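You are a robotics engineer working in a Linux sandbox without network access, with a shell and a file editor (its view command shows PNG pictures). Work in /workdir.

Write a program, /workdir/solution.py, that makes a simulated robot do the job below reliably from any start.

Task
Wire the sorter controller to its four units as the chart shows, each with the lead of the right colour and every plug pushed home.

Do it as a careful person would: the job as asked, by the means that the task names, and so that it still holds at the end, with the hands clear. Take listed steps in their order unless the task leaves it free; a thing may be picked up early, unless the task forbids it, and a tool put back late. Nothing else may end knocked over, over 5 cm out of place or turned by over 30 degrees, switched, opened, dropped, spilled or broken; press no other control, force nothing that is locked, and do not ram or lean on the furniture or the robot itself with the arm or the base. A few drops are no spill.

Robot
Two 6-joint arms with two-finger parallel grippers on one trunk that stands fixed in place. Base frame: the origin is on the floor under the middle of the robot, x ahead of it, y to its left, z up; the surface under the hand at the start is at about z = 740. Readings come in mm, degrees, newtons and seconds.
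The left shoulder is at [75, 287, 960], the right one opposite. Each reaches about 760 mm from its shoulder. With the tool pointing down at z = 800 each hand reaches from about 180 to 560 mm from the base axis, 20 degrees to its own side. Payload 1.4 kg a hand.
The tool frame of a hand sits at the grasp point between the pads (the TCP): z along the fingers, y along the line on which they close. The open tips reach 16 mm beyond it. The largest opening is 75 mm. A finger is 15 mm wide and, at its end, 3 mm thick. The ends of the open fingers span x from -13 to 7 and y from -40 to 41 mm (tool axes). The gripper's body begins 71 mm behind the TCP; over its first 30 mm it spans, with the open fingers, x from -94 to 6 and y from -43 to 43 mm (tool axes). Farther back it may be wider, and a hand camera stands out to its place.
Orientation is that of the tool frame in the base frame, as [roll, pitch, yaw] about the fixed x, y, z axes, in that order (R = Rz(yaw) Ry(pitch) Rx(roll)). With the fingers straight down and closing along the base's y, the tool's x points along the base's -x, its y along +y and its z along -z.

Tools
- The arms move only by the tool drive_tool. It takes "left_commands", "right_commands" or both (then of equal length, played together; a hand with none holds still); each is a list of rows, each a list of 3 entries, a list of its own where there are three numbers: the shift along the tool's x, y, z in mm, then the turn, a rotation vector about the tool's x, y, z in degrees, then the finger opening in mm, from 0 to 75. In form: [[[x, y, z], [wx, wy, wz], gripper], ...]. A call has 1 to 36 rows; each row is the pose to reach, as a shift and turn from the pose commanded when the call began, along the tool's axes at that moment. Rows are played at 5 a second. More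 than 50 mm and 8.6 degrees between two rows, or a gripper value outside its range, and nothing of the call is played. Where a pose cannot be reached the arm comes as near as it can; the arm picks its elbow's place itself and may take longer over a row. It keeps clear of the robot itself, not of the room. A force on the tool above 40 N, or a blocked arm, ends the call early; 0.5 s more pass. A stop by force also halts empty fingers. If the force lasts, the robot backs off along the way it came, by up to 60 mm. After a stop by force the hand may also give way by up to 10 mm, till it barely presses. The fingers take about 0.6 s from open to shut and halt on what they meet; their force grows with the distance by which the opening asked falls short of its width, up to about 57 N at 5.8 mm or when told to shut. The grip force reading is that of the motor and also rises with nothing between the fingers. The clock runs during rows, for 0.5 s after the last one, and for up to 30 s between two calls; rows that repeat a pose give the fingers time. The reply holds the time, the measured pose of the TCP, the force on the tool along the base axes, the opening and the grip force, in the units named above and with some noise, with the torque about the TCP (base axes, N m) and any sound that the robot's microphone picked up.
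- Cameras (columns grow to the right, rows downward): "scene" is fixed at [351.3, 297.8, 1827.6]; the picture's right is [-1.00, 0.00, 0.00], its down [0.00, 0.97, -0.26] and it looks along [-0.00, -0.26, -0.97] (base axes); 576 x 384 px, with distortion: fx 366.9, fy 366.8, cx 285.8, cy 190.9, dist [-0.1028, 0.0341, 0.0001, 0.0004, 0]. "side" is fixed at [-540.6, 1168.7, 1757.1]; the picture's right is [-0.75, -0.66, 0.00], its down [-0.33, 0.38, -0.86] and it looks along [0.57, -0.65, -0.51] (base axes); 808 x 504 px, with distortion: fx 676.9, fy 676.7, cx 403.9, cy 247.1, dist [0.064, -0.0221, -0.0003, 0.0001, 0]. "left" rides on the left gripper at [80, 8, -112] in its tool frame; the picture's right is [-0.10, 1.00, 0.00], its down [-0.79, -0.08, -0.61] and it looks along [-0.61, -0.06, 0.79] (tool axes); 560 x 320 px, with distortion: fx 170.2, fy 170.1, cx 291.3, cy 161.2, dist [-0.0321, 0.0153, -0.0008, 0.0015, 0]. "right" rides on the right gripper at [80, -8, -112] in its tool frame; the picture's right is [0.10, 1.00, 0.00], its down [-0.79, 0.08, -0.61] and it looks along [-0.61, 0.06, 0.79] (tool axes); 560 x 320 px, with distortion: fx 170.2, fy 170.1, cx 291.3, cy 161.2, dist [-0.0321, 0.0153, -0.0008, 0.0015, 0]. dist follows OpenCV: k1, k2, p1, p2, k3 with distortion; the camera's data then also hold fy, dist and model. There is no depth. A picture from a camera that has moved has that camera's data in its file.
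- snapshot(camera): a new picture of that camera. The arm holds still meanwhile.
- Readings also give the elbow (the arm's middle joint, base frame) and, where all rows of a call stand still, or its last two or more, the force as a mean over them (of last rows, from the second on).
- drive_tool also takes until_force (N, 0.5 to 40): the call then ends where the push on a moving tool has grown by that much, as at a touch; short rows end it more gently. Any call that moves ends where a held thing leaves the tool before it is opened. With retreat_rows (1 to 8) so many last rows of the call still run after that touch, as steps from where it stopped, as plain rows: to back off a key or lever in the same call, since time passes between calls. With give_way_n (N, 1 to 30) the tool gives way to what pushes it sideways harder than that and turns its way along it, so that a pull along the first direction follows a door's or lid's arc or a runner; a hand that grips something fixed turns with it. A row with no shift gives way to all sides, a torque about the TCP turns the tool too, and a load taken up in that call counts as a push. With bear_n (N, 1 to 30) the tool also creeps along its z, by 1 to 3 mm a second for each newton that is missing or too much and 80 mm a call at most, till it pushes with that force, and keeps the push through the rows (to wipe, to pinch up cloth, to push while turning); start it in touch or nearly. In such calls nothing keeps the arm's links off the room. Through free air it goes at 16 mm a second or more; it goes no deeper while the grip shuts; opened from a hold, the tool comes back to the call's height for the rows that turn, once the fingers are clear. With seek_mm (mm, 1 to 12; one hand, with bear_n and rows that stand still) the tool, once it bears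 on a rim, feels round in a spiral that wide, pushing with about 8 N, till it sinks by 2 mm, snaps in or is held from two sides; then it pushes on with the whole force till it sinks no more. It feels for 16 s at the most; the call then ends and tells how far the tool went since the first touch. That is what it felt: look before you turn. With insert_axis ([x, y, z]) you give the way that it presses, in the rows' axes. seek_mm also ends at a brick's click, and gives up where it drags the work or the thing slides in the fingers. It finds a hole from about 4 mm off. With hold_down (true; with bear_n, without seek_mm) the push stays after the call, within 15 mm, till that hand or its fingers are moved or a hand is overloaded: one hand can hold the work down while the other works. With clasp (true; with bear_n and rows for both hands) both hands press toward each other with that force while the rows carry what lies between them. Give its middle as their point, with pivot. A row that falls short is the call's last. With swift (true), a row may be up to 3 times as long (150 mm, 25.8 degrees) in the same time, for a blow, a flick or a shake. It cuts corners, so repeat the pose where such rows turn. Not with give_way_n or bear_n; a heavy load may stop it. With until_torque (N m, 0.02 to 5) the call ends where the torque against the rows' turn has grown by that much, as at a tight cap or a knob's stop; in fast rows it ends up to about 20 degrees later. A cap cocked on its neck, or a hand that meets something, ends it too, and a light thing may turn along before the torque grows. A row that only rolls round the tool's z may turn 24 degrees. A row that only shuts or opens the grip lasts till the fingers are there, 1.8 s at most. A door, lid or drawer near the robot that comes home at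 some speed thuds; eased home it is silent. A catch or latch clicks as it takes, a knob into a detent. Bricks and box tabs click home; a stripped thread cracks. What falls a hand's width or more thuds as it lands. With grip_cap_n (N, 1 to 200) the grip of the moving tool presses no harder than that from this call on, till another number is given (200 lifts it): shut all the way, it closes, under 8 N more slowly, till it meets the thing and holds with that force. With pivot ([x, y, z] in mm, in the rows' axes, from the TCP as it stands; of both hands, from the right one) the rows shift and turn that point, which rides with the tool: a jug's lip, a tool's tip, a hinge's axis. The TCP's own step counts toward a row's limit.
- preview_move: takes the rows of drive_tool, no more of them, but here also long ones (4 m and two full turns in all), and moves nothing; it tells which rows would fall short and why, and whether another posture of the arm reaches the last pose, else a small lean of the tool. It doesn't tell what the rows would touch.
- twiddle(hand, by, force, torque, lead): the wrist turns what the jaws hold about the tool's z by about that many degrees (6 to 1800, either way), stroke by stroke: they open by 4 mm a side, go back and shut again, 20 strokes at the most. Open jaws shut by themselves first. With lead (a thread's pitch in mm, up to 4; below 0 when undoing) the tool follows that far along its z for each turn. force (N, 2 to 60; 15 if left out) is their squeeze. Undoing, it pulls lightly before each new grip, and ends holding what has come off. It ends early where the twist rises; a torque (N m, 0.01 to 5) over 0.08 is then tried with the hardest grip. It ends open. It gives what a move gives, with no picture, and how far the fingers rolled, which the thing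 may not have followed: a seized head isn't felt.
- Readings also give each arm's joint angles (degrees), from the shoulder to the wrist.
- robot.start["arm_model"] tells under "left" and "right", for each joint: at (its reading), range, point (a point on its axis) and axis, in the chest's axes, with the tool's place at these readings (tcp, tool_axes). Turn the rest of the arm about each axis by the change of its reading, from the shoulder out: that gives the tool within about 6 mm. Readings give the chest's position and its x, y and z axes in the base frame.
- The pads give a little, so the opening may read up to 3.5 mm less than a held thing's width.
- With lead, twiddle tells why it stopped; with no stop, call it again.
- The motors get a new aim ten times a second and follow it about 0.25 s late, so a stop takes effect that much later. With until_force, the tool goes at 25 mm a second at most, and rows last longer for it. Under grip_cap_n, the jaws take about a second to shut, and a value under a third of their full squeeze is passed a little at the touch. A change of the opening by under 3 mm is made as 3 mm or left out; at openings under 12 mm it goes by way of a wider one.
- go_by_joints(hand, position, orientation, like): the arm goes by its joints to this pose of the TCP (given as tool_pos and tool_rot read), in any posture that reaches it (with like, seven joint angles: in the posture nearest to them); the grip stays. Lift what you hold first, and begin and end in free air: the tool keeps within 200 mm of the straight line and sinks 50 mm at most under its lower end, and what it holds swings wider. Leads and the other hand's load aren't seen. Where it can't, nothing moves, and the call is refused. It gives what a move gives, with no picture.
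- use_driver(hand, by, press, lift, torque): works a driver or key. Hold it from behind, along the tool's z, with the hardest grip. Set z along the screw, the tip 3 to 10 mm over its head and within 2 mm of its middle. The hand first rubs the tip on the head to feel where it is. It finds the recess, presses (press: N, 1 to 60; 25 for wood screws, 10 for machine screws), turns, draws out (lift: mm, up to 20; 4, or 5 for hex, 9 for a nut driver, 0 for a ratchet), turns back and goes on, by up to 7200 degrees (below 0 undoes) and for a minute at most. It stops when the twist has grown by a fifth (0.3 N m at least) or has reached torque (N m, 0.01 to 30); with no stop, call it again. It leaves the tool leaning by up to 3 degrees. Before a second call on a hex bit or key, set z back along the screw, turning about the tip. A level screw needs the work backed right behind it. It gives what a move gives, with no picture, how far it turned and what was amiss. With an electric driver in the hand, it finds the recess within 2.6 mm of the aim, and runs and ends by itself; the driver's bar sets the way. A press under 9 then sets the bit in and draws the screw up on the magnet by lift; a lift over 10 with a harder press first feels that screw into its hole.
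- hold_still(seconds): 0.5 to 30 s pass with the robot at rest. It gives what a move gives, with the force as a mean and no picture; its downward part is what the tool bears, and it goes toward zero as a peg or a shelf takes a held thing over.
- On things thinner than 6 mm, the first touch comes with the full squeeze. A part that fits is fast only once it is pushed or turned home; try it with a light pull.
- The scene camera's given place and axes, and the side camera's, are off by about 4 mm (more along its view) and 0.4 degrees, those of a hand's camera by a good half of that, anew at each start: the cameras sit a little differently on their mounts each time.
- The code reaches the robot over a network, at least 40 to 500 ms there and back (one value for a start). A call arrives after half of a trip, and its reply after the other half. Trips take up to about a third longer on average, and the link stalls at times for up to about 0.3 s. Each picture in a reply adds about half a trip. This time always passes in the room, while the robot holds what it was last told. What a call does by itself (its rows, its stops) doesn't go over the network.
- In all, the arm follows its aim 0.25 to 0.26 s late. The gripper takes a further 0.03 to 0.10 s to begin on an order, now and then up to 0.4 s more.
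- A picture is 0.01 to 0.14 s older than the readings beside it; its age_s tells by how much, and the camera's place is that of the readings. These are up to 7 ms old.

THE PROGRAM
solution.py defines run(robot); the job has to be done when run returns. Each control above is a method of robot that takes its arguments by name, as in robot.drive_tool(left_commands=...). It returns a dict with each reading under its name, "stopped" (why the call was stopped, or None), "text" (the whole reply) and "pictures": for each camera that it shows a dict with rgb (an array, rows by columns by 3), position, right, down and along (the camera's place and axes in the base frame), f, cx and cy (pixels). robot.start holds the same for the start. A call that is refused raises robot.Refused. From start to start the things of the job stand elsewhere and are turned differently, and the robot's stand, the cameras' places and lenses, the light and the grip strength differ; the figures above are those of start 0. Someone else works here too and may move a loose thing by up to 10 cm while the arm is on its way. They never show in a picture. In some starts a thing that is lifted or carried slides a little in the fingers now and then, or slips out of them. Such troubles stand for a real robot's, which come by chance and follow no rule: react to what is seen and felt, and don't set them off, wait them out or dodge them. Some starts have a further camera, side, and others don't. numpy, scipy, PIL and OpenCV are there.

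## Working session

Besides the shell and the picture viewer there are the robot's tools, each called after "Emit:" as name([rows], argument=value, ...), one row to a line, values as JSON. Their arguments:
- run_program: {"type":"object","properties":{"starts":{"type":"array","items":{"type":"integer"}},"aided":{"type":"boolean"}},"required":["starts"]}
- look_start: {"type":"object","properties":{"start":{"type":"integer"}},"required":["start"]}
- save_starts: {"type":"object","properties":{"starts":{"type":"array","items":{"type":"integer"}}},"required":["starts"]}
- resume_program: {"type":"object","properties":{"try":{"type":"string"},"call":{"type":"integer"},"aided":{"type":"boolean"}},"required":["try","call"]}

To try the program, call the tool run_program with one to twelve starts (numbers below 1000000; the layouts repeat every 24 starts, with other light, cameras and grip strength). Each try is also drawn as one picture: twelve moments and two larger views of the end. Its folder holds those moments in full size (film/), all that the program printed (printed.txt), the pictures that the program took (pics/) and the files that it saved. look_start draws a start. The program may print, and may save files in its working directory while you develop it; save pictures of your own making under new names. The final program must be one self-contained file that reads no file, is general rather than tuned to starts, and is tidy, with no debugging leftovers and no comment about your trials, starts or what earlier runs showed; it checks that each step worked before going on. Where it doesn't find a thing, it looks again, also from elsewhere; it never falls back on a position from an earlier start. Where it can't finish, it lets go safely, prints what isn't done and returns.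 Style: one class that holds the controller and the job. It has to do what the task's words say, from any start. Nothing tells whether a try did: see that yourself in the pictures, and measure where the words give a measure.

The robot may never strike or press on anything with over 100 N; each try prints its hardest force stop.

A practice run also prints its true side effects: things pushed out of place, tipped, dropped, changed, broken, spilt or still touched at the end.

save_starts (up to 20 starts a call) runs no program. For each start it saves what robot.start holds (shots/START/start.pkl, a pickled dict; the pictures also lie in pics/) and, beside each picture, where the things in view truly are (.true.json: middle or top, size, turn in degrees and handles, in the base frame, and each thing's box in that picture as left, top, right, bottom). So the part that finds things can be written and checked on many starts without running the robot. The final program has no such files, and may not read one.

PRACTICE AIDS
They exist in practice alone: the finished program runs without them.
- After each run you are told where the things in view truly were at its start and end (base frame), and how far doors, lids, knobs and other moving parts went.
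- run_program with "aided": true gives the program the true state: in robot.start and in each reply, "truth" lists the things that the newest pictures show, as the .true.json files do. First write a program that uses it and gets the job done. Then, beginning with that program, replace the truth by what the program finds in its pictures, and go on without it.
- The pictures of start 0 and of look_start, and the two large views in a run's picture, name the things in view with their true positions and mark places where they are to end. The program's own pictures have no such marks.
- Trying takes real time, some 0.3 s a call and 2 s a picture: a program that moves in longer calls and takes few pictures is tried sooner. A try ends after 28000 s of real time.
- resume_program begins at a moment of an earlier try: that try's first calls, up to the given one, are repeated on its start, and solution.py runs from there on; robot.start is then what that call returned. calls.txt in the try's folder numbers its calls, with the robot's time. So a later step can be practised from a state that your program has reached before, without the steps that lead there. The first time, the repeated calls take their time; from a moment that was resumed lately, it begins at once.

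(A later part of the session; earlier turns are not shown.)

```bash
cd /workdir && cat src/30_motion* src/40_view*
```

```text
    # ------------------------------------------------------------------ motion

    @staticmethod
    def line(start, end, step):
        """Poses in even steps after the start, up to and with the end."""
        shift = end[:3, 3] - start[:3, 3]
        turn = Rotation.from_matrix(start[:3, :3].T @ end[:3, :3]).as_rotvec(degrees=True)
        count = int(max(1, np.ceil(np.linalg.norm(shift) / step),
                        np.ceil(np.linalg.norm(turn) / min(8.0, step / 6 + 1.5))))
        poses = np.tile(start, (count, 1, 1))
        shares = np.arange(1, count + 1)[:, None] / count
        poses[:, :3, :3] = start[:3, :3] @ Rotation.from_rotvec(shares * turn, degrees=True).as_matrix()
        poses[:, :3, 3] += shares * shift
        return list(poses)

    def play(self, hand, poses, **options):
        """Drives through base-frame poses; tells whether nothing stopped the arm."""
        arm = self.arms[hand]
        for first in range(0, len(poses), 36):
            part = poses[first:first + 36]
            steps = [np.linalg.inv(arm.commanded) @ pose for pose in part]
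            rows = [[step[:3, 3].tolist(), Rotation.from_matrix(step[:3, :3]).as_rotvec(degrees=True).tolist(),
                     float(arm.opening)] for step in steps]
            self.reading = self.robot.drive_tool(**{hand + "_commands": rows}, **options)
            self.heard |= {sound for sound in ("snap", "pop") if sound in str(self.reading.get("heard"))}
            arm.commanded, arm.parked = part[-1], False
            if self.reading.get("heard"): log(self.robot.n, "   heard", self.reading["heard"])  # dbg
            if self.reading["stopped"] or "out of reach" in self.reading["text"]:
                log(self.robot.n, "   STOP", self.reading["stopped"] or "out of reach")  # dbg
                arm.commanded, arm.adrift = self.read_pose(hand), True
                return False
        return True

    def resync(self, hand):
        """After a stop the commanded pose is known only roughly; this sets it anew, in free air."""
        arm, pose = self.arms[hand], self.read_pose(hand)
        try:
            self.reading = self.robot.go_by_joints(
                hand=hand, position=list(self.reading[hand + "_tool_pos"]),
                orientation=list(self.reading[hand + "_tool_rot"]), like=list(self.reading[hand + "_joint angles"]))
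        except self.robot.Refused:
            pass
        arm.commanded, arm.adrift = pose, False

    def follow(self, hand, path, forces=None, point=(0, 0, 0), **options):
        """Drives along base-frame poses, pushing at a point of the tool with a force for each.

        The joints are soft and have friction, so each is commanded ahead by what it
        trails and by what it gives under the force.
        """
        arm = self.arms[hand]
        joints = self.solve_joints(hand, self.read_pose(hand), self.read_joints(hand))[0]
        slack = self.solve_joints(hand, arm.commanded, joints)[0] - joints - self.DROOP
        slack = np.clip(slack, -1.3 * self.FRICTION, 1.3 * self.FRICTION)
        commands = [arm.commanded]
        for pose, force in zip(path, np.zeros((len(path), 3)) if forces is None else forces):
            before, joints = joints, self.solve_joints(hand, pose, joints)[0]
            way = np.sign(joints - before)
            wanted = way * np.maximum(way * slack, 0.8 * self.FRICTION)
            slack += (wanted - slack) * np.clip(np.abs(joints - before) / 0.1, 0, 1)
            tool, axes, points = self.chain(hand, joints)
            give = np.degrees(np.cross(axes, self.apply(tool, point) - points) @ force / 1000 / self.STIFFNESS)
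            give /= max(1.0, np.linalg.norm(give @ axes) / self.MOST_GIVE)
            command = self.chain(hand, joints + slack + self.DROOP + give)[0] @ np.linalg.inv(tool) @ pose
            commands += self.line(commands[-1], command, 48.0)
        return self.play(hand, commands[1:], **options)

    def move(self, hand, *targets, step=25.0, **options):
        """Takes the tool through world poses along straight lines."""
        path = [self.read_pose(hand)]
        for target in targets:
            path += self.line(path[-1], self.as_read(hand, target), step)
        return self.follow(hand, path[1:] + path[-1:], **options)

    def press(self, hand, poses, pushes, point):
        """Goes through world poses near by, pushing toward the boxes with so many newtons in each."""
        to_base = np.linalg.inv(self.correction(hand, self.read_joints(hand)))
        return self.follow(hand, to_base @ np.array(poses), np.outer(pushes, to_base[:3, 0]), point)

    def set_fingers(self, hand, opening, **options):
        self.arms[hand].opening = opening
        if not self.play(hand, [self.arms[hand].commanded] * 3, **options):
            self.play(hand, [self.arms[hand].commanded] * 3, **options)

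    def tip(self, hand):
        return self.apply(self.tool(hand), self.FINGERTIP)

    def way_up(self, hand):
        """The poses, if any, that take a low hand back from the boxes and up to where it is free."""
        x, _, z = self.tip(hand)
        if z > self.FREE_HEIGHT - 15:
            return []
        poses = [self.pose((np.clip(-50 - x, -20, 0) - back, 0, self.FREE_HEIGHT - z)) @ self.tool(hand)
                 for back in range(0, 81, 20)]
        return [max(poses, key=lambda pose: min(self.ease(hand, pose), -6))]

    def park(self, hand):
        """Takes a hand to its own side, high and clear of the work."""
        arm, place = self.arms[hand], (340, 470 if hand == "left" else -470, self.BENCH_Z + 210)
        for _ in range(3):
            if not arm.parked:
                arm.parked = self.rise_and_move(hand, np.linalg.inv(self.row) @ self.hand_pose(place, 0, 20))

    def rise_and_move(self, hand, target):
        """Takes the empty hand up and then to a pose in free air; tells whether it got there."""
        if self.arms[hand].adrift:
            if self.way_up(hand):
                self.move(hand, *self.way_up(hand))
            self.resync(hand)
        return self.move(hand, *self.way_up(hand), target, step=40)

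    def travel(self, hand, target, opening):
        """Takes the empty hand to a pose in free air, with the other one out of the way."""
        self.park(self.HANDS[1 - self.HANDS.index(hand)])
        if self.way_up(hand):
            self.move(hand, *self.way_up(hand))
        self.arms[hand].opening = opening
        return self.rise_and_move(hand, target)

    # ------------------------------------------------------------------ pictures

    def take(self, camera):
        """A new picture; its pose is the camera's in the base frame as given."""
        picture = self.robot.snapshot(camera=camera)["pictures"][camera]
        pose = np.eye(4)
        axes = np.array([picture["right"], picture["down"], picture["along"]], float).T
        pose[:3, :3], pose[:3, 3] = Rotation.from_matrix(axes).as_matrix(), picture["position"]
        rgb = np.asarray(picture["rgb"], np.float32) / 255
        return SimpleNamespace(
            pose=pose, rgb=rgb, tone=cv2.GaussianBlur(np.sqrt(rgb), (0, 0), 0.5),
            focus=np.array([picture["f"], picture.get("fy", picture["f"])]),
            centre=np.array([picture["cx"], picture["cy"]]),
            dist=np.array(picture.get("dist", np.zeros(5)), float),
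            free=np.ones(rgb.shape[:2], np.float32), colours={})

    @staticmethod
    def project(view, points):
        """Pixels of points in the camera's frame; those far out of view go to -1000."""
        depth = np.maximum(points[..., 2], 1e-3)
        x, y = points[..., 0] / depth, points[..., 1] / depth
        k1, k2, p1, p2, k3 = view.dist
        r = np.minimum(x * x + y * y, 1e3)
        scale = 1 + r * (k1 + r * (k2 + r * k3))
        bent = np.stack([x * scale + 2 * p1 * x * y + p2 * (r + 2 * x * x),
                         y * scale + p1 * (r + 2 * y * y) + 2 * p2 * x * y], -1)
        seen = (points[..., 2] > 5) & (r < 2.5 * np.sum((view.centre / view.focus) ** 2))
        return np.where(seen[..., None], bent * view.focus + view.centre, -1000.0)

    def pixels(self, view, points):
        return self.project(view, self.apply(np.linalg.inv(view.pose), points))

    def on_plane(self, view, pixels, height):
        """Where the rays through pixels meet a level plane, and how far away that is."""
        matrix = np.array([[view.focus[0], 0, view.centre[0]], [0, view.focus[1], view.centre[1]], [0, 0, 1]])
        flat = cv2.undistortPoints(np.float32(pixels).reshape(-1, 1, 2), matrix, view.dist).reshape(-1, 2)
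        rays = np.c_[flat, np.ones(len(flat))] @ view.pose[:3, :3].T
        depth = (height - view.pose[2, 3]) / np.minimum(rays[:, 2], -0.02)
        return view.pose[:3, 3] + rays * depth[:, None], depth

    @staticmethod
    def sample(image, pixels, method=cv2.INTER_LINEAR):
        """The image's values at a list or a table of pixels; zero outside."""
        table = np.float32(pixels if pixels.ndim == 3 else pixels[:, None])
        if not table.size:
            return np.zeros(pixels.shape[:-1] + image.shape[2:], np.float32)
        values = cv2.remap(image, table[..., 0], table[..., 1], method)
        return values if pixels.ndim == 3 else values[:, 0]

    @staticmethod
    def paint(image, pixels, value):
        """Fills the convex hull of the pixels."""
        pixels = pixels[pixels[:, 0] > -999]
        if len(pixels) > 2:
            cv2.fillConvexPoly(image, cv2.convexHull(np.int32(np.round(pixels * 8))), value, cv2.LINE_8, 3)

    def paint_solid(self, view, image, solid, value):
        self.paint(image, self.pixels(view, self.grid(*np.linspace(*solid, 5).T)), value)

    def sort_colours(self, view, bench):
        """Maps of how well each pixel fits each colour, given the bench's pixels."""
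        plain = np.median(view.rgb[bench], axis=0)
        balanced = cv2.GaussianBlur(view.rgb / plain, (0, 0), 0.6).astype(np.float32)
        hue, saturation, value = cv2.split(cv2.cvtColor(balanced, cv2.COLOR_RGB2HSV))
        vivid = np.clip((saturation - 0.25) / 0.2, 0, 1) * np.clip((value - 0.08) / 0.1, 0, 1)
        for name, (middle, width) in self.HUES.items():
            view.colours[name] = vivid * np.clip((width - np.abs((hue - middle + 180) % 360 - 180)) / 4, 0, 1)
        view.brightness, view.pale = balanced.mean(2), np.clip((0.25 - saturation) / 0.1, 0, 1)
        view.colours["black"] = (1 - vivid) * np.clip((0.55 - value) / 0.2, 0, 1)
        view.colours["grey"] = (1 - vivid) * np.clip((0.95 - value) / 0.15, 0, 1)

    # ------------------------------------------------------------------ fitting outlines

    def solid_edges(self, solid, radius, eye, spacing):
        """Points, directions and weights along the visible edges of a rounded box."""
        low, high = solid[0] + radius, solid[1] - radius
        found = []
        for axis, one, other in ((0, 1, 2), (1, 0, 2), (2, 0, 1)):
            count = max(3, int((high[axis] - low[axis]) / spacing))
            share, side_a, side_b = self.grid((np.arange(count) + 1) / (count + 1), (-1, 1), (-1, 1)).T
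            along, face_a, face_b = np.eye(3)[axis], np.outer(side_a, np.eye(3)[one]), np.outer(side_b, np.eye(3)[other])
            points = (low + high) / 2 + (high - low) / 2 * (face_a + face_b + np.outer(2 * share - 1, along))
            sight = self.unit(eye - points)
            facing = np.sort([np.sum(sight * face_a, 1), np.sum(sight * face_b, 1)], axis=0)
            rim = self.unit(np.cross(sight, along))
            rim *= np.sign(np.sum(rim * (face_a + face_b), 1))[:, None]
            outline = facing[0] < 0.04
            points += radius * np.where(outline[:, None], rim, self.unit(face_a + face_b))
            shown = (facing[1] > 0.1) & (outline | (facing[0] > 0.15))
            found.append(np.c_[points, np.tile(along, (len(points), 1)), np.where(outline, 1.0, 0.4)][shown])
        return np.vstack(found)

    def row_edges(self, eye, reach):
        solids = self.row_solids()
        edges = np.vstack([self.solid_edges(solid, 3.2, eye, 6.0) for solid in solids])
        if reach < 2.6:
            turn = np.arange(8) * np.pi / 4
            ring = np.c_[0 * turn, 2.7 * np.cos(turn), 2.7 * np.sin(turn), 0 * turn, -np.sin(turn), np.cos(turn)]
            slot = [(0, y, z, 0, 1, 0) for y in (-3.7, 0, 3.7) for z in (-4, 4)]
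            slot += [(0, y, z, 0, 0, 1) for y in (-6.1, 6.1) for z in (-2, 0, 2)]
            for colour, names in self.CHART.items():
                shape = ring if colour in self.ROUND else np.array(slot)
                for name in names:
                    placed = shape + (0, self.SOCKETS[name], self.SOCKET_Z, 0, 0, 0)
                    edges = np.vstack([edges, np.c_[placed, np.ones(len(shape))]])
        return edges[~self.behind(solids, eye, edges[:, :3])]

    def plug_edges(self, eye, reach):
        low, high = self.body_solid()
        return self.solid_edges((low + 0.2, high - 0.2), 1.2, eye, 1.5)

    def find_edges(self, view, pixels, normals, reach):
        """Offset and strength of the best edge along each pixel's normal."""
        offsets = np.arange(-reach - 1, reach + 1.01, 0.25)
        line = pixels[:, None] + offsets[:, None] * normals[:, None]
        aside = normals[:, None, ::-1] * (-1, 1)
        profile = sum(self.sample(view.tone, line + k * aside, cv2.INTER_CUBIC) for k in (-1, 0, 1)) / 3
        slope, offsets = np.linalg.norm(profile[:, 4:] - profile[:, :-4], axis=2), offsets[3:-3]
        before, middle, after = slope[:, :-2], slope[:, 1:-1], slope[:, 2:]
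        merit = np.where((middle >= after) & (middle > before), middle * np.exp(-0.7 * (offsets / reach) ** 2), 0)
        best = np.arange(len(merit)), merit.argmax(1)
        bend = np.minimum(before[best] - 2 * middle[best] + after[best], -1e-9)
        fine = np.clip(0.125 * (before[best] - after[best]) / bend, -0.25, 0.25)
        return offsets[best[1]] + fine, np.where(merit[best] > 0, middle[best], 0)

    def fit(self, view, edges_of, placed, prior, reaches, free=None):
        """Refines a thing's pose in the camera's frame until its edges match the picture.

        The prior is the covariance of a twist in the thing's own frame. The result holds
        that twist, the new pose, the information gained and the share of edges that agree.
        """
        free = view.free if free is None else free
        twist, gained, agree, count = np.zeros(6), np.zeros((6, 6)), 0.0, 0
        stiffness = np.linalg.inv(prior)
        for reach in reaches:
            pose = placed @ self.screw(twist)
            edges = edges_of(np.linalg.inv(pose)[:3, 3], reach)
            pixels = self.project(view, self.apply(pose, edges[:, :3]))
            shown = self.sample(free, pixels) > 0.99
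            edges, pixels, count = edges[shown], pixels[shown], int(shown.sum())
            if count < 6:
                break
            points = edges[:, :3]
            along = self.unit(self.project(view, self.apply(pose, points + 0.1 * edges[:, 3:6])) - pixels)
            normals = along[:, ::-1] * (-1, 1)
            offsets, strength = self.find_edges(view, pixels, normals, reach)
            weights = edges[:, 6] * np.clip((strength - 0.015) / 0.06, 0, 1)
            motions = [1e-4 * np.cross(axis, points) for axis in np.eye(3)] + list(1e-4 * np.eye(3))
            slope = np.stack([np.sum((self.project(view, self.apply(pose, points + motion)) - pixels) * normals, 1)
                              for motion in motions], 1) / 1e-4
            step = np.zeros(6)
            for _ in range(8):
                trust = weights / (1 + ((slope @ step - offsets) / (reach / 4)) ** 2) / (reach / 2) ** 2
                gained = slope.T @ (slope * trust[:, None])
                step = np.linalg.solve(gained + stiffness, slope.T @ (trust * offsets) - stiffness @ twist)
            twist = twist + step
            close = (np.abs(slope @ step - offsets) < 0.7) & (strength > 0.025)
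            agree = np.sum(close * edges[:, 6]) / np.sum(edges[:, 6])
        return SimpleNamespace(twist=twist, pose=placed @ self.screw(twist), gained=gained, agree=agree, count=count)

    # ------------------------------------------------------------------ finding the row

    def row_scores(self, view, candidates):
        """How well the boxes' colours are met for each camera pose among the candidates."""
        eye, solids = np.mean([pose[:3, 3] for pose in candidates], axis=0), self.row_solids()
        inverse = np.linalg.inv(np.array(candidates))
        scores = np.zeros(len(candidates))
        for (low, high), box in zip(solids, self.BOXES):
            share = self.grid(*[np.linspace(0, 1, 4)] * 3)
            points = low + (high - low) * share[np.any((share == 0) | (share == 1), axis=1)]
            points = points[~self.behind(solids, eye, points)]
            pixels = self.project(view, points @ inverse[:, :3, :3].transpose(0, 2, 1) + inverse[:, None, :3, 3])
            match = np.where(view.free > 0, view.colours[box[4]], 0.4).astype(np.float32)
            weight = 1.0 if box[4] in self.HUES else 0.4
            if len(points):
                scores += weight * self.sample(cv2.GaussianBlur(match, (0, 0), 1.0), pixels).mean(1)
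        return scores

    def find_row(self, camera):
        """Places the row of boxes in the base frame from a fixed camera's picture."""
        view = self.take(camera)
        bench = np.zeros(view.free.shape, np.uint8)
        self.paint_solid(view, bench, (np.array([380, -450, self.BENCH_Z]), np.array([650, 450, self.BENCH_Z])), 1)
        self.sort_colours(view, bench > 0)
        best = np.array([500.0, 0, 0])
        for span, step in (((160, 240, 12), (10, 10, 4)), ((12, 12, 3), (3, 3, 1))):
            options = best + self.grid(*[np.arange(-a, a + 0.1, b) for a, b in zip(span, step)])
            scores = self.row_scores(view, [np.linalg.inv(self.pose((x, y, self.BENCH_Z), yaw)) @ view.pose
                                            for x, y, yaw in options])
            best = options[scores.argmax()]
        row = self.pose((best[0], best[1], self.BENCH_Z), best[2])
        prior = np.diag([1e-4, 1e-4, 0.02, 6, 6, 0.01]) ** 2
        found = self.fit(view, self.row_edges, np.linalg.inv(view.pose) @ row, prior, (3, 3, 3))
        return view.pose @ found.pose, scores.max()

    def hand_view(self, hand):
        """A hand camera's picture with its place on the tool and the gripper masked out."""
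        view = self.take(hand)
        view.on_tool = np.linalg.inv(self.read_pose(hand)) @ view.pose
        view.pose = self.tool(hand) @ view.on_tool
        to_camera = np.linalg.inv(view.on_tool)
        half = self.reading[hand + "_width"] / 2
        parts = [(self.FINGER + (0, half, 0)) * (1, side, 1) for side in (1, -1)]
        parts.append(self.grid((-90, 10), (-50, 50), (-130, -100, -58)))
        for part in parts:
            self.paint(view.free, self.project(view, self.apply(to_camera, part)), 0.0)
        view.unblocked = view.free.copy()
        view.free = cv2.erode(view.free, np.ones((7, 7)), borderValue=0.0)
        return view

    def bench_mask(self, view):
        bench = np.zeros(view.free.shape, np.uint8)
        for y in range(-600, 600, 50):
            self.paint_solid(view, bench, (np.array([-200, y, 0]), np.array([90, y + 50, 0])), 1)
        for solid in self.row_solids():
            self.paint_solid(view, bench, solid, 0)
        return (bench > 0) & (view.free > 0)

    def look(self, hand):
        """A hand picture, matched to the row; the match also corrects the arm's readings."""
        arm, view = self.arms[hand], self.hand_view(hand)
        self.sort_colours(view, self.bench_mask(view))
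        tcp = self.tool(hand)[:3, 3]
        kept = np.exp(-np.linalg.norm(tcp - arm.last_seen) / 100 - 0.05)
        fading = np.r_[np.ones(11), np.full(6, kept)]
        fresh = np.r_[np.zeros(11), np.radians([0.35] * 3), [1.0] * 3] ** 2 * (1 - kept ** 2)
        arm.error, arm.last_seen = arm.error * fading, tcp
        arm.doubt = arm.doubt * np.outer(fading, fading) + np.diag(fresh)
        terms = self.error_terms(hand, self.read_joints(hand))
        prior = terms @ arm.doubt @ terms.T
        guess = self.tool(hand) @ view.on_tool
        found = self.fit(view, self.row_edges, np.linalg.inv(guess), prior, (6, 4, 3, 2, 1.5))
        if found.agree < 0.76 and found.count > 60:
            found = self.search_row(view, guess, tcp, prior, found)
        view.placed = found.agree > 0.66 and found.count > 40
        if view.placed:
            gain = arm.doubt @ terms.T @ np.linalg.inv(prior)
            left = np.linalg.inv(np.linalg.inv(prior) + found.gained)
            arm.doubt = arm.doubt - gain @ (prior - left) @ gain.T
            for _ in range(3):
                gap = np.linalg.inv(self.tool(hand) @ view.on_tool @ found.pose)
                arm.error = arm.error + gain @ np.r_[Rotation.from_matrix(gap[:3, :3]).as_rotvec(), gap[:3, 3]]
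        view.pose, view.match = self.tool(hand) @ view.on_tool, found
        self.mark_white(view)
        self.mark_crossings(view)
        self.robot.note("look", (view.pose, self.tool(hand), found.agree, view.placed, list(self.seated)))  # dbg
        return view

    def search_row(self, view, guess, tcp, prior, best):
        """Looks for a better match of the row by trying turns of the hand about its wrist."""
        wrist = (guess[:3, 3] + tcp) / 2 + (0, 0, 60)
        turns = self.grid(*[np.arange(-8, 8.1, 1.0)] * 3)
        turns = Rotation.from_rotvec(turns, degrees=True).as_matrix()
        candidates = np.tile(guess, (len(turns), 1, 1))
        candidates[:, :3] = turns @ (self.pose(-wrist) @ guess)[:3]
        candidates[:, :3, 3] += wrist
        swing = np.c_[np.eye(3), np.cross(wrist, np.eye(3))].T
        loose = prior + swing @ swing.T * 0.03 ** 2 + np.diag([0, 0, 0, 5, 5, 5]) ** 2
        for index in np.argsort(-self.row_scores(view, candidates))[:24:2]:
            found = self.fit(view, self.row_edges, np.linalg.inv(candidates[index]), loose, (8, 6, 4, 3, 2, 1.5))
            if found.agree > best.agree + 0.04:
                best = found
            if best.agree > 0.86:
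                break
        return best
```

```bash
cd /workdir && cat src/50_plugs*
```

```text
    # ------------------------------------------------------------------ finding plugs

    def mark_white(self, view):
        """Adds the map of white: what is pale and brighter than the bench around it."""
        view.boxes = np.zeros(view.free.shape, np.uint8)
        for number, solid in enumerate(self.row_solids(), 1):
            self.paint_solid(view, view.boxes, solid, number)
        view.boxes = cv2.dilate(view.boxes, np.ones((3, 3)))
        plain = view.free * (view.boxes == 0) * (view.pale > 0.5) * (view.brightness > 0.5)
        corner, cell, size = np.array([-330.0, -690.0]), 3.0, (150, 460)
        cells = corner + cell * self.grid(*map(np.arange, size))
        cells = self.pixels(view, np.c_[cells, np.full(len(cells), 7.0)]).reshape(*size, 2)
        shade, known = self.sample(view.brightness, cells), self.sample(np.float32(plain), cells) > 0.99
        spread = [cv2.GaussianBlur(np.float32(layer), (0, 0), 8) + 1e-4 for layer in (shade * known, known)]
        shade = np.uint8(np.clip(np.where(known, shade, spread[0] / spread[1]) * 130, 0, 255))
        shade = np.float32(cv2.medianBlur(shade, 21)) / 130
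        rows, columns = np.indices(view.free.shape)
        places, view.depth = self.on_plane(view, np.stack([columns, rows], -1), 7.0)
        view.places, view.depth = places.reshape(*rows.shape, 3), view.depth.reshape(rows.shape)
        ground = self.sample(shade, np.clip((view.places[..., :2] - corner) / cell, 0, np.subtract(size, 1))[..., ::-1])
        view.colours["white"] = np.float32(view.pale * np.clip((view.brightness / ground - 1.05) / 0.1, 0, 1))

    def mark_crossings(self, view):
        """Adds for each colour the map of the other leads, and lets it run on beneath them."""
        seen, view.others = {colour: view.colours[colour] for colour in self.CHART}, {}
        for colour, match in seen.items():
            others = np.max([seen[other] for other in seen if other != colour], axis=0) * (view.boxes == 0)
            view.others[colour] = cv2.dilate(others, np.ones((3, 3))) * (1 - match)
            closed = cv2.morphologyEx(match, cv2.MORPH_CLOSE, cv2.getStructuringElement(cv2.MORPH_ELLIPSE, (13, 13)))
            view.colours[colour] = np.maximum(match, np.minimum(closed, view.others[colour]))

    def evidence(self, view, colour, place):
        """Two layers: 1 on a plug's colour, -1 off it and 0 where there is no telling; and what may hide it."""
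        match = view.colours[colour]
        signs = (2 * match - 1) * view.unblocked
        same = [number for number, box in enumerate(self.BOXES, 1) if box[4] == colour]
        signs[np.isin(view.boxes, same)] = 0
        if place[0] > 0:
            signs[(view.boxes > 0) & (match < 0.5)] = 0
        return np.float32(np.dstack([signs, view.others[colour] * (1 - match) * view.unblocked]))

    def plug_template(self, view, colour, pose):
        """Weights for the evidence around a plug in that pose, and their upper left pixel."""
        def outline(points):
            return self.pixels(view, self.apply(pose, points))

        def taper(*rings):
            return outline([(x, r * np.cos(a), r * np.sin(a)) for x, r in rings for a in np.arange(8) * np.pi / 4])

        low, high = self.body_solid()
        body = self.grid(*zip(low, high))
        around = outline(self.grid(*zip(low - (12, 4, 3), high + (7, 4, 3))))
        if around.min() < -999:
            return None, None
        corner = np.floor(around.min(0)) - 2
        layers = np.zeros(np.int32(around.max(0) - corner + 4)[::-1], np.uint8)
        parts = [(around, 1), (taper((-28, 4.5), (-48, 5.5)), 0), (taper((-28, 4.2), (-42, 2.8)), 2)]
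        if colour == "white":
            parts += [(outline(body), 0), (outline(body[body[:, 2] > 0]), 2)]
        else:
            parts += [(outline(body), 2)]
        for pixels, layer in parts:
            self.paint(layers, pixels - corner, layer)
        inside, outside = layers == 2, layers == 1
        return np.float32(inside / max(1, inside.sum()) - outside / max(1, outside.sum())), corner

    def match_plug(self, view, signs, colour, middle, yaw, pitch):
        """Score and pose of the best place near the middle for a plug with these angles."""
        lean = np.radians(pitch)
        height = 14 * abs(np.sin(lean)) + 7 * np.cos(lean)
        centre = self.on_plane(view, self.pixels(view, middle[None]), height)[0][0]
        pose = self.pose(centre, yaw, pitch) @ self.pose((14, 0, 0))
        template, corner = self.plug_template(view, colour, pose)
        if template is None or template.size > 90000:
            return -2.0, pose
        play = int(2 + 8 * view.focus[0] / np.linalg.norm(centre - view.pose[:3, 3]))
        window = np.indices(np.array(template.shape) + 2 * play)[::-1].transpose(1, 2, 0) + corner - play
        shown, hidden = cv2.split(self.sample(signs, window, cv2.INTER_NEAREST))
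        excused = np.minimum(1.5 * cv2.matchTemplate(hidden, np.maximum(template, 0), cv2.TM_CCORR), 0.6)
        _, score, _, shift = cv2.minMaxLoc(cv2.matchTemplate(shown, template, cv2.TM_CCORR) + excused)
        pose[:3, 3] += self.on_plane(view, self.pixels(view, centre[None]) + shift - play, height)[0][0] - centre
        return score, pose

    def find_plugs(self, view, colour, near=None, within=60.0):
        """The plugs of a colour that lie on the bench in a picture, the likeliest first."""
        mask = (view.colours[colour] > 0.5) & (view.unblocked > 0)
        if colour in ("white", "blue"):
            mask &= view.boxes == 0
        mask = np.uint8(mask)
        for socket in set(self.CHART[colour]) & set(self.seated):
            low, high = self.apply(self.socket_pose(socket), [(-46, -11, -10), (0, 11, 10)])
            self.paint_solid(view, mask, (low, high), 0)
        thickness = cv2.distanceTransform(mask, cv2.DIST_L2, 5) * view.depth / view.focus[0]
        x, y = view.places[..., 0], view.places[..., 1]
        bulky = cv2.distanceTransform(np.uint8(thickness < 14), cv2.DIST_L2, 5) * view.depth / view.focus[0] < 30
        beyond = x > np.where(np.abs(y) < 325, 88, 150)
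        thickness[(x < -270) | beyond | (np.abs(y) > 505) | (view.depth > 480) | bulky] = 0
        if near is not None:
            thickness[np.hypot(x - near[0], y - near[1]) > within] = 0
        plugs = []
        while thickness.max() > (3.0 if colour == "white" else 3.8) and len(plugs) < 10:
            middle = view.places[np.unravel_index(thickness.argmax(), thickness.shape)]
            thickness[np.hypot(x - middle[0], y - middle[1]) < 16] = 0
            plugs.append(self.measure_plug(view, colour, middle))
        found = []
        for plug in sorted(plugs, key=lambda plug: -plug.score):
            if plug.score > 1.25 and all(self.apart(plug, other) > 24 for other in found):
                found.append(plug)
        return found

    def tail(self, view, colour, pose):
        """How much more of a lead shows behind a plug in that pose than before it."""
        back, aside = self.grid(np.arange(18, 62, 3.0), np.linspace(-1, 1, 21)).T
        eye, shares = self.apply(np.linalg.inv(pose), view.pose[:3, 3]), []
        for way in (-1, 1):
            points = np.c_[way * back - 14, aside * (2 + 0.012 * (back - 18) ** 2), 0.08 * (18 - back)]
            open_to_view = ~self.behind([self.body_solid()], eye, points, -3.0)
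            seen = self.sample(view.colours[colour], self.pixels(view, self.apply(pose, points))) * open_to_view
            shares.append(seen.reshape(-1, 21).max(1).sum() / max(4, open_to_view[10::21].sum()))
        return min(shares[0], 1.0) - min(shares[1], 1.0)

    def measure_plug(self, view, colour, middle):
        """Fits a plug lying on the bench to a patch of its colour."""
        signs = self.evidence(view, colour, middle)
        matches = [self.match_plug(view, signs, colour, middle, yaw, 0) for yaw in range(-180, 180, 15)]
        score, pose = max(matches, key=lambda match: match[0] + 0.4 * self.tail(view, colour, match[1])
                          + 0.08 * match[1][0, 0])
        for turns, pitches in (((-8, -4, 0, 4, 8), (0,)), ((-4, 0, 4), (0, 10, 20))):
            if score > 0.7:
                middle, yaw = self.apply(pose, (-14, 0, 0)), self.angles(pose)[0]
                matches = [(*self.match_plug(view, signs, colour, middle, yaw + turn, pitch), pitch)
                           for turn in turns for pitch in pitches]
                score, pose, _ = max(matches, key=lambda match: match[0] - 0.004 * match[2])
        plug = SimpleNamespace(colour=colour, pose=pose, score=score + 0.3 * self.tail(view, colour, pose), view=view)
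        if plug.score > 1.1:
            fitted, agree = self.refine(view, pose)
            plug.pose, plug.score = fitted if agree > 0.7 else pose, plug.score + 0.8 * (agree - 0.75)
        return plug

    def refine(self, view, pose):
        """A lying plug's pose after a fit of its edges, and how well they agree."""
        prior = np.diag([0.03, 0.03, 0.07, 2, 2, 0.5]) ** 2
        found = self.fit(view, self.plug_edges, np.linalg.inv(view.pose) @ pose, prior, (3, 2, 1.5))
        return view.pose @ found.pose, found.agree

    def attitudes(self, plug):
        """The poses with the nose or the tail in the air that would look like the plug in its picture."""
        middle, yaw = self.apply(plug.pose, (-14, 0, 0)), self.angles(plug.pose)[0]
        signs, poses = self.evidence(plug.view, plug.colour, middle), []
        for pitch in (-30, -20, -10, 10, 20):
            matches = [self.match_plug(plug.view, signs, plug.colour, middle, yaw + turn, pitch) for turn in range(-42, 43, 6)]
            poses += [self.refine(plug.view, pose)[0] for _, pose in sorted(matches, key=lambda match: -match[0])[:3]]
        return poses

    def apart(self, plug, other):
        return np.linalg.norm(self.apply(plug.pose, (-14, 0, 0)) - self.apply(other.pose, (-14, 0, 0)))
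```

```bash
cd /workdir && cat src/60_plan* src/70_find*
```

```text
    # ------------------------------------------------------------------ room and reach

    def socket_pose(self, socket, x=0.0, y=0.0, z=0.0):
        return self.pose((x, self.SOCKETS[socket] + y, self.SOCKET_Z + z))

    def hand_points(self, opening):
        """Points on the fingers, the gripper's body and the camera, in the tool frame."""
        shares = np.linspace(0, 0.5, 5)[:, None, None, None]
        finger = (self.FINGER[:, None] * shares + self.FINGER * (1 - shares)).reshape(-1, 3) + (0, opening / 2, 0)
        blocks = [self.grid(*np.linspace(low, high, 7).T) for low, high in self.HAND_BLOCKS]
        return np.vstack([finger, finger * (1, -1, 1), *blocks])

    @staticmethod
    def distance(points, solids):
        """How near the points come to any of the solids; below zero if inside."""
        return min(np.maximum(low - points, points - high).max(1).min() for low, high in solids)

    def clearance(self, pose, opening):
        """How far the hand keeps from the boxes, the seated plugs and the other things on the bench."""
        seated = [((-50, self.SOCKETS[socket] - 8, 30), (0, self.SOCKETS[socket] + 8, 45)) for socket in self.seated]
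        return self.distance(self.apply(pose, self.hand_points(opening)), [*self.row_solids(), *seated, *self.KEEP_OUT])

    def neighbours(self, plug):
        return [other for plugs in self.loose.values() for other in plugs if other is not plug]

    def elbow_room(self, pose, opening, plug):
        """How far the hand keeps from the loose plugs but this one."""
        points = self.apply(pose, self.hand_points(opening))
        solids = [self.body_solid(), ((-42, -4, -7), (12, 4, 4))]
        return min([50.0] + [self.distance(self.apply(np.linalg.inv(other.pose), points), solids)
                             for other in self.neighbours(plug)])

    def ease(self, hand, pose):
        """How easily a hand takes a pose; below zero if it is out of reach."""
        aim, limits = self.as_read(hand, pose), self.arms[hand].limits
        joints, miss = self.solve_joints(hand, aim)
        if miss > 1 or np.minimum(joints - limits[:, 0], limits[:, 1] - joints).min() < 5:
            return -50.0
        points = self.apply(aim, self.hand_points(0))
        margin = np.maximum(points[:, 0] - self.ROBOT_FRONT[0], points[:, 2] - self.ROBOT_FRONT[1]).min()
        return min(joints[2] - 35, 3 * (168 - joints[2]), 100.0 if margin > 0 else margin)

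    def best_hand(self, *poses):
        """The hand that takes all the poses most easily, and how easily; the one at work is preferred."""
        eases = {hand: min(self.ease(hand, pose) for pose in poses) for hand in self.HANDS}
        hand = max(eases, key=lambda hand: eases[hand] + 12 * (eases[hand] > 12 and not self.arms[hand].parked))
        return hand, eases[hand]

    def seat_pose(self, socket):
        """The tool's pose with a plug pushed home."""
        return self.hand_pose(self.apply(self.socket_pose(socket), self.GRIP))

    def new_grasp(self, **choices):
        """A way to take a plug: the plain one, but for the given choices."""
        return SimpleNamespace(**{"hand": None, "tilt": self.TILT, "slant": 1, "opening": 30, "aside": 0, "roll": 0, **choices})

    def grasp_pose(self, pose, grasp, back=0.0, up=0.0):
        """The tool's pose at the grip on a plug in that pose, or so far back and up from it."""
        yaw, pitch, _ = self.angles(pose)
        x, y, z = self.apply(pose, self.GRIP)
        lowest = 0.5 + grasp.opening / 2 * abs(np.sin(np.radians(grasp.roll)))
        tip = self.apply(self.pose((x, y, max(z, lowest)), yaw), (-back * grasp.slant, grasp.aside, up))
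        return self.hand_pose(tip, yaw, grasp.tilt + np.clip(pitch, -14, 5), grasp.roll)

    def grasp_path(self, pose, grasp):
        return [self.grasp_pose(pose, grasp, back, up) for back, up in (*self.APPROACH, (0, 0))]

    def plan_grasp(self, plug, socket):
        """The hand, its stance and its opening for a plug, or None if the fingers cannot get at it."""
        for tilt, slant in self.STANCES:
            grasp = self.new_grasp(tilt=tilt, slant=slant)
            if self.fit_fingers(plug, grasp):
                path = self.grasp_path(plug.pose, grasp)
                for poses in ([path[0], path[3], self.seat_pose(socket)], path[::3]):
                    grasp.hand, ease = self.best_hand(*poses)
                    if min(ease, self.ease(grasp.hand, path[1])) >= 0:
                        return grasp
        return None

    def fit_fingers(self, plug, grasp):
        """Sets a grasp's opening, shift and roll to suit the room round a plug; tells whether any do."""
        for rolls in ((0,), (-12, 12)):
            options = []
            for grasp.roll in rolls:
                for grasp.opening, grasp.aside in ((34, 0), (30, 0), (30, 2), (30, -2), (26, 0), (26, 2), (26, -2)):
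                    path = self.grasp_path(plug.pose, grasp)[1:]
                    if all(self.clearance(pose, grasp.opening) > 4 for pose in path[::-1]):
                        room = min(self.elbow_room(path[-1], grasp.opening, plug), grasp.opening / 2 - 8 - abs(grasp.aside))
                        options.append((room, grasp.opening, grasp.aside, grasp.roll))
            if options and max(options)[0] > 1.5:
                _, grasp.opening, grasp.aside, grasp.roll = max(options)
                return True
        return False

    def suits(self, hand, grip, socket):
        """Whether the hand can push a plug home as it holds it."""
        pose = self.socket_pose(socket) @ np.linalg.inv(grip)
        low = self.apply(pose, self.hand_points(15))[:, 2].min()
        log(self.robot.n, "   suits", f1((self.clearance(pose, 15), low, self.ease(hand, pose))))  # dbg
        return self.holds_plug(hand) and self.clearance(pose, 15) > 2 and low > 20 and self.ease(hand, pose) > -5

    # ------------------------------------------------------------------ order of work

    def colour_of(self, socket):
        return next(colour for colour, sockets in self.CHART.items() if socket in sockets)

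    def empty_sockets(self, colour):
        return [socket for socket in self.CHART[colour] if socket not in self.seated]

    def plug_for(self, socket):
        """The loose plug that belongs in a socket, as it was last seen, or None."""
        colour = self.colour_of(socket)
        plugs, (inner, outer) = self.loose[colour], self.CHART[colour]
        side = np.sign(self.SOCKETS[outer])
        plugs = sorted(plugs, key=lambda plug: side * plug.pose[1, 3])
        if len(plugs) == 1 and len(self.empty_sockets(colour)) == 2:
            return plugs[0] if (side * plugs[0].pose[1, 3] > 215) == (socket == outer) else None
        return plugs[0 if socket == inner else -1] if plugs else None

    def lane_gap(self, socket, pose):
        """How far the grip on a plug in that pose is from the lead that hangs from a socket."""
        x, y, _ = self.apply(pose, self.GRIP)
        return np.hypot(min(x + 85, 0), y - self.SOCKETS[socket])

    def covers(self, socket, pose):
        """From 0 to 1, how much the lead from a socket would be in the way of a plug in that pose."""
        return np.clip((44 - self.lane_gap(socket, pose)) / 24, 0, 1)

    def crossed(self, view, plug):
        """The share of a plug's length that other leads lie across."""
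        top = self.grid(np.arange(-26, 19, 2.0), (-5, 0, 5), [8])
        top[top[:, 0] > 4, 2] = 4
        return self.sample(view.others[plug.colour], self.pixels(view, self.apply(plug.pose, top))).mean()

    def free_spot(self, plug, socket, hand, tilt):
        """A clear place for a plug that the hand reaches at that tilt, and from which it can go to its socket."""
        def cost(spot):
            x, y = spot[:2, 3]
            crowd = sum(max(0, 55 - np.hypot((x - other.pose[0, 3]) / 2, y - other.pose[1, 3]))
                        for other in self.neighbours(plug))
            lanes = sum(self.covers(other, spot) * (5 if other in self.seated else 1) for other in self.SOCKETS if other != socket)
            stretch = sum(max(0, abs(y - self.SOCKETS[other]) - 320) for other in self.CHART[plug.colour]
                          if other != socket and other in self.seated)
            ways = 0.15 * abs(y - self.SOCKETS[socket]) + 0.6 * abs(y - plug.pose[1, 3])
            return 6 * crowd + 200 * lanes + 3 * stretch + ways - x

        spots = sorted((self.pose((x, y, 7)) for x, y in self.grid((-45, -65, -85), np.arange(-430, 431, 5.0))), key=cost)
        for spot in spots[:120]:
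            tip = self.apply(spot, self.GRIP)
            reached = all(self.ease(hand, self.hand_pose(tip + (0, 0, up), 0, tilt)) > 0 for up in (0, self.CARRY_HEIGHT))
            if reached and self.best_hand(self.hand_pose(tip), self.seat_pose(socket))[1] > 0:
                return spot
        return spots[0]

    def cost(self, socket):
        """What speaks against filling a socket next.

        The controller's ends come first, for they lie close together and the other ends would
        shove them into each other; if it can be helped, no lead is hung or drawn over a loose plug.
        """
        plug, cost = self.plug_for(socket), 2.0 * self.failures[socket]
        if plug is None:
            return cost - 3
        inner, outer = self.CHART[plug.colour]
        if socket == outer:
            cost += 3 * (inner not in self.seated) + 4 * any(ends[0] not in self.seated for ends in self.CHART.values())
        low, high = sorted((plug.pose[1, 3], self.SOCKETS[socket]))
        for other in self.neighbours(plug):
            cost += 3 * self.covers(socket, other.pose) + 1.2 * (low < other.pose[1, 3] < high)
        cost += 10 * self.crossed(plug.view, plug) + 30 * (self.waits_for.get(socket) in self.open_sockets())
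        cost -= np.interp(plug.pose[0, 3], (-140, -90), (0.7, 0)) + 12 * self.stranded(plug) * (self.failures[socket] < 2)
        return cost + 0.4 * self.arms[self.HANDS[int(self.SOCKETS[socket] < 0)]].parked

    def stranded(self, plug):
        """Whether a plug lies at the bench's edge or deep among the boxes, where later leads would cut it off."""
        x, y = plug.pose[:2, 3]
        return bool(x < -152 or x > (12 if abs(y) < 352 else 70))

    def open_sockets(self):
        return [socket for socket in self.SOCKETS
                if socket not in self.seated and self.failures[socket] < self.MOST_FAILURES]

    def in_lane(self, socket):
        """The other sockets whose loose plugs lie where this one's lead would hang."""
        plugs = {other: self.plug_for(other) for other in self.open_sockets() if other != socket}
        return [other for other, plug in plugs.items()
                if plug is not None and self.covers(socket, plug.pose) > 0.5 and self.shifts[other] < 3]

    def next_step(self):
        """The socket whose plug is next, and whether that goes in or only out of the way."""
        socket = min(self.open_sockets(), key=self.cost)
        plug = self.plug_for(socket)
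        if plug is None:
            return socket, True
        urgent = self.stranded(plug)
        if self.in_lane(socket) and not urgent:
            socket, urgent = self.in_lane(socket)[0], True
        inner = self.CHART[self.colour_of(socket)][0]
        early = urgent and socket != inner and inner in self.open_sockets() and self.shifts[socket] < 3
        return socket, not (early or self.in_lane(socket))
    # ------------------------------------------------------------------ searching

    def view_pose(self, x, y):
        """A pose from which the hand's camera has a good view of a place on the bench."""
        return self.hand_pose((np.clip(x - 85, -175, -45), np.clip(y, -430, 430), self.FREE_HEIGHT),
                              0, np.interp(x, (-170, -70), (18, 30)))

    def view_from(self, pose, hand=None):
        """Looks from a pose and notes the plugs that lie in view."""
        hand = hand or self.best_hand(pose)[0]
        self.travel(hand, pose, 75.0)
        view = self.look(hand)
        if view.placed:
            self.note_loose(view)
        log(self.robot.n, "view", hand, f1(self.tip(hand)), "%.2f" % view.match.agree, *["%s%s%.1f(%d,%d,%d,%d)" % (c[0], "*" * (p.view is view), p.score, *p.pose[:2, 3], *self.angles(p.pose)[:2]) for c in self.CHART for p in self.loose[c]])  # dbg
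        return view

    def note_loose(self, view):
        """Brings the list of loose plugs up to date; what a far view shows counts for less."""
        for colour, known in self.loose.items():
            wanted, fresh = len(self.empty_sockets(colour)), []
            for plug in self.find_plugs(view, colour) if wanted else ():
                if self.in_plain_view(view, plug.pose):
                    fresh.append(plug)
                elif all(self.apart(plug, other) > 35 for other in known):
                    plug.score -= 0.2
                    fresh.append(plug)
            for plug in known:
                plug.score -= 0.3 * self.in_plain_view(view, plug.pose)
            plugs = []
            for plug in sorted(fresh + known, key=lambda plug: -plug.score - 0.3 * (plug.view is view)):
                if plug.score > 1.2 and all(self.apart(plug, other) > (24 if plug.view is other.view else 110)
                                            for other in plugs):
                    plugs.append(plug)
            self.loose[colour] = plugs[:wanted]

    def in_plain_view(self, view, pose):
        """Whether a plug in that pose would show whole, near and away from the picture's rim."""
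        ends = self.apply(pose, [(5, 0, 5), (-14, 0, 5), (-45, 0, 5)])
        seen = self.apply(np.linalg.inv(view.pose), ends[1])
        return bool(np.linalg.norm(seen) < 350 and self.unit(seen)[2] > 0.68
                    and self.sample(view.free, self.pixels(view, ends)).min() > 0.9)

    def locate(self, socket):
        """The plug for a socket, just seen from near by; it is searched for if it is not where it was."""
        plug = self.plug_for(socket)
        expected = plug.pose[:2, 3] if plug else (-40, np.clip(1.6 * self.SOCKETS[socket], -400, 400))
        places, visited = sorted(self.SEARCH, key=lambda place: np.hypot(*np.subtract(place, expected)))[:10], []
        while places and len(visited) < 16:
            if plug is not None and not self.among(plug.pose[:2, 3], visited):
                places = [plug.pose[:2, 3], plug.pose[:2, 3] + (85, 0)] + places
            visited.append(places.pop(0))
            pose, grasp = self.view_pose(*visited[-1]), plug and self.plan_grasp(plug, socket)
            view = self.view_from(pose, grasp.hand if grasp and self.ease(grasp.hand, pose) > 0 else None)
            plug = self.plug_for(socket)
            if plug is not None and plug.view is view and self.among(plug.pose[:2, 3], visited):
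                return plug
        return None

    @staticmethod
    def among(place, places):
        return any(np.hypot(*np.subtract(place, other)) < 60 for other in places)

    def follow_plug(self, view, plug):
        """Updates a plug's pose from a close picture; tells whether it still seems to lie there."""
        seen = [other for other in self.find_plugs(view, plug.colour, plug.pose[:2, 3], 45) if other.score > 1.4]
        fits = [self.refine(view, other.pose) for other in [plug] + seen[:1]]
        pose, agree = max(fits, key=lambda fit: fit[1])
        if agree < 0.72:
            tilted = max((self.refine(view, pose) for pose in self.attitudes(plug)),
                         key=lambda fit: fit[1] + self.refine(plug.view, fit[0])[1])
            fits.append(tilted)  # dbg
            if tilted[1] > max(0.7, agree + 0.12):
                pose, agree = tilted
        log(self.robot.n, "   follow", "%.2f" % view.match.agree, *[f1(p[:3, 3]) + f1(self.angles(p)) + "%.2f" % a for p, a in fits], *["%.2f" % o.score for o in seen])  # dbg
        if agree > 0.68:
            plug.pose = pose
        elif seen and self.apart(seen[0], plug) > 6:
            plug.pose = seen[0].pose
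        return bool(seen) or agree > (0.3 if plug.colour == "white" else 0.5)

    def inspect(self, y):
        """Looks down on the sockets round that place and notes how far their plugs stand out."""
        pose = self.hand_pose((-50, y, self.FREE_HEIGHT), 0, 22)
        hand = self.best_hand(pose)[0]
        self.travel(hand, pose, 75.0)
        view = self.look(hand)
        if not view.placed:
            return
        for socket in [socket for socket, place in self.SOCKETS.items() if abs(place - y) < 100]:
            pose, agree, share = self.measure_seat(view, socket)
            if socket in self.seated or agree > 0.45: log(self.robot.n, "   seat", socket, "%.1f %.2f %.2f row %.2f" % (-pose[0, 3], agree, share, view.match.agree))  # dbg
            if share < -0.5 or (share < 0.3 and agree < 0.42):
                self.seated.pop(socket, None)
            elif agree > (0.55 if socket in self.seated else 0.68):
                self.seated[socket] = -pose[0, 3]
            if self.seated.get(socket, np.inf) > 3.5:
                self.latched.discard(socket)
        self.note_loose(view)

    def measure_seat(self, view, socket):
        """The pose of a socket's plug, how well its edges agree, and from -1 to 1 whether its colour shows."""
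        prior = np.diag([0.005, 0.015, 0.03, 2, 0.5, 0.3]) ** 2
        fits = [self.fit(view, self.plug_edges, np.linalg.inv(view.pose) @ self.socket_pose(socket, -gap), prior, (2, 1.5))
                for gap in (0, 3, 6, 9)]
        found = max(fits, key=lambda fit: fit.agree + 0.03 * (fit is fits[0]))
        top = self.project(view, self.apply(found.pose, self.grid((-22, -14, -6), (-4, 0, 4), [7])))
        signs = self.evidence(view, self.colour_of(socket), (0, 0))[..., 0]
        return view.pose @ found.pose, found.agree, self.sample(signs, top).mean()

    def trace(self, plug):
        """The course of a plug's lead in the picture that showed it: x, y, heading and how well it shows."""
        view, step = plug.view, 6.0
        signs = np.where((view.unblocked > 0) & (view.boxes == 0), view.colours[plug.colour], 0.25)
        signs = cv2.GaussianBlur(np.float32(signs), (0, 0), 0.7)
        starts = self.grid(np.arange(-6, 7, 2.0), np.radians(np.arange(-20, 21, 10.0)))
        places = self.apply(plug.pose, [(-40, aside, 0) for aside in starts[:, 0]])[:, :2]
        paths = np.c_[places, np.radians(self.angles(plug.pose)[0]) + starts[:, 1], np.zeros(len(starts))][:, None]
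        scores, bends = np.zeros(len(paths)), np.radians([-18, -9, -3, 3, 9, 18])
        for number in range(26):
            paths, scores = np.repeat(paths, len(bends), 0), (scores[:, None] - 2 * bends ** 2).ravel()
            heading = paths[:, -1, 2] + np.resize(bends, len(paths))
            places = paths[:, -1, :2] - step * np.c_[np.cos(heading), np.sin(heading)]
            shown = self.sample(signs, self.pixels(view, np.c_[places, np.full(len(places), max(2.5, 6.0 - number))]))
            paths = np.concatenate([paths, np.c_[places, heading, shown][:, None]], axis=1)
            order = np.argsort(-(scores + shown))
            distinct = np.unique(np.round(paths[order, -1, :3] / (1.5, 1.5, 0.15)), axis=0, return_index=True)[1]
            kept = order[np.sort(distinct)[:80]]
            paths, scores = paths[kept], (scores + shown)[kept]
        course = paths[0, 1:]
        course[:, 2] = np.degrees(np.convolve(np.pad(course[:, 2], 1, "edge"), np.ones(3) / 3, "valid"))
        return course
```

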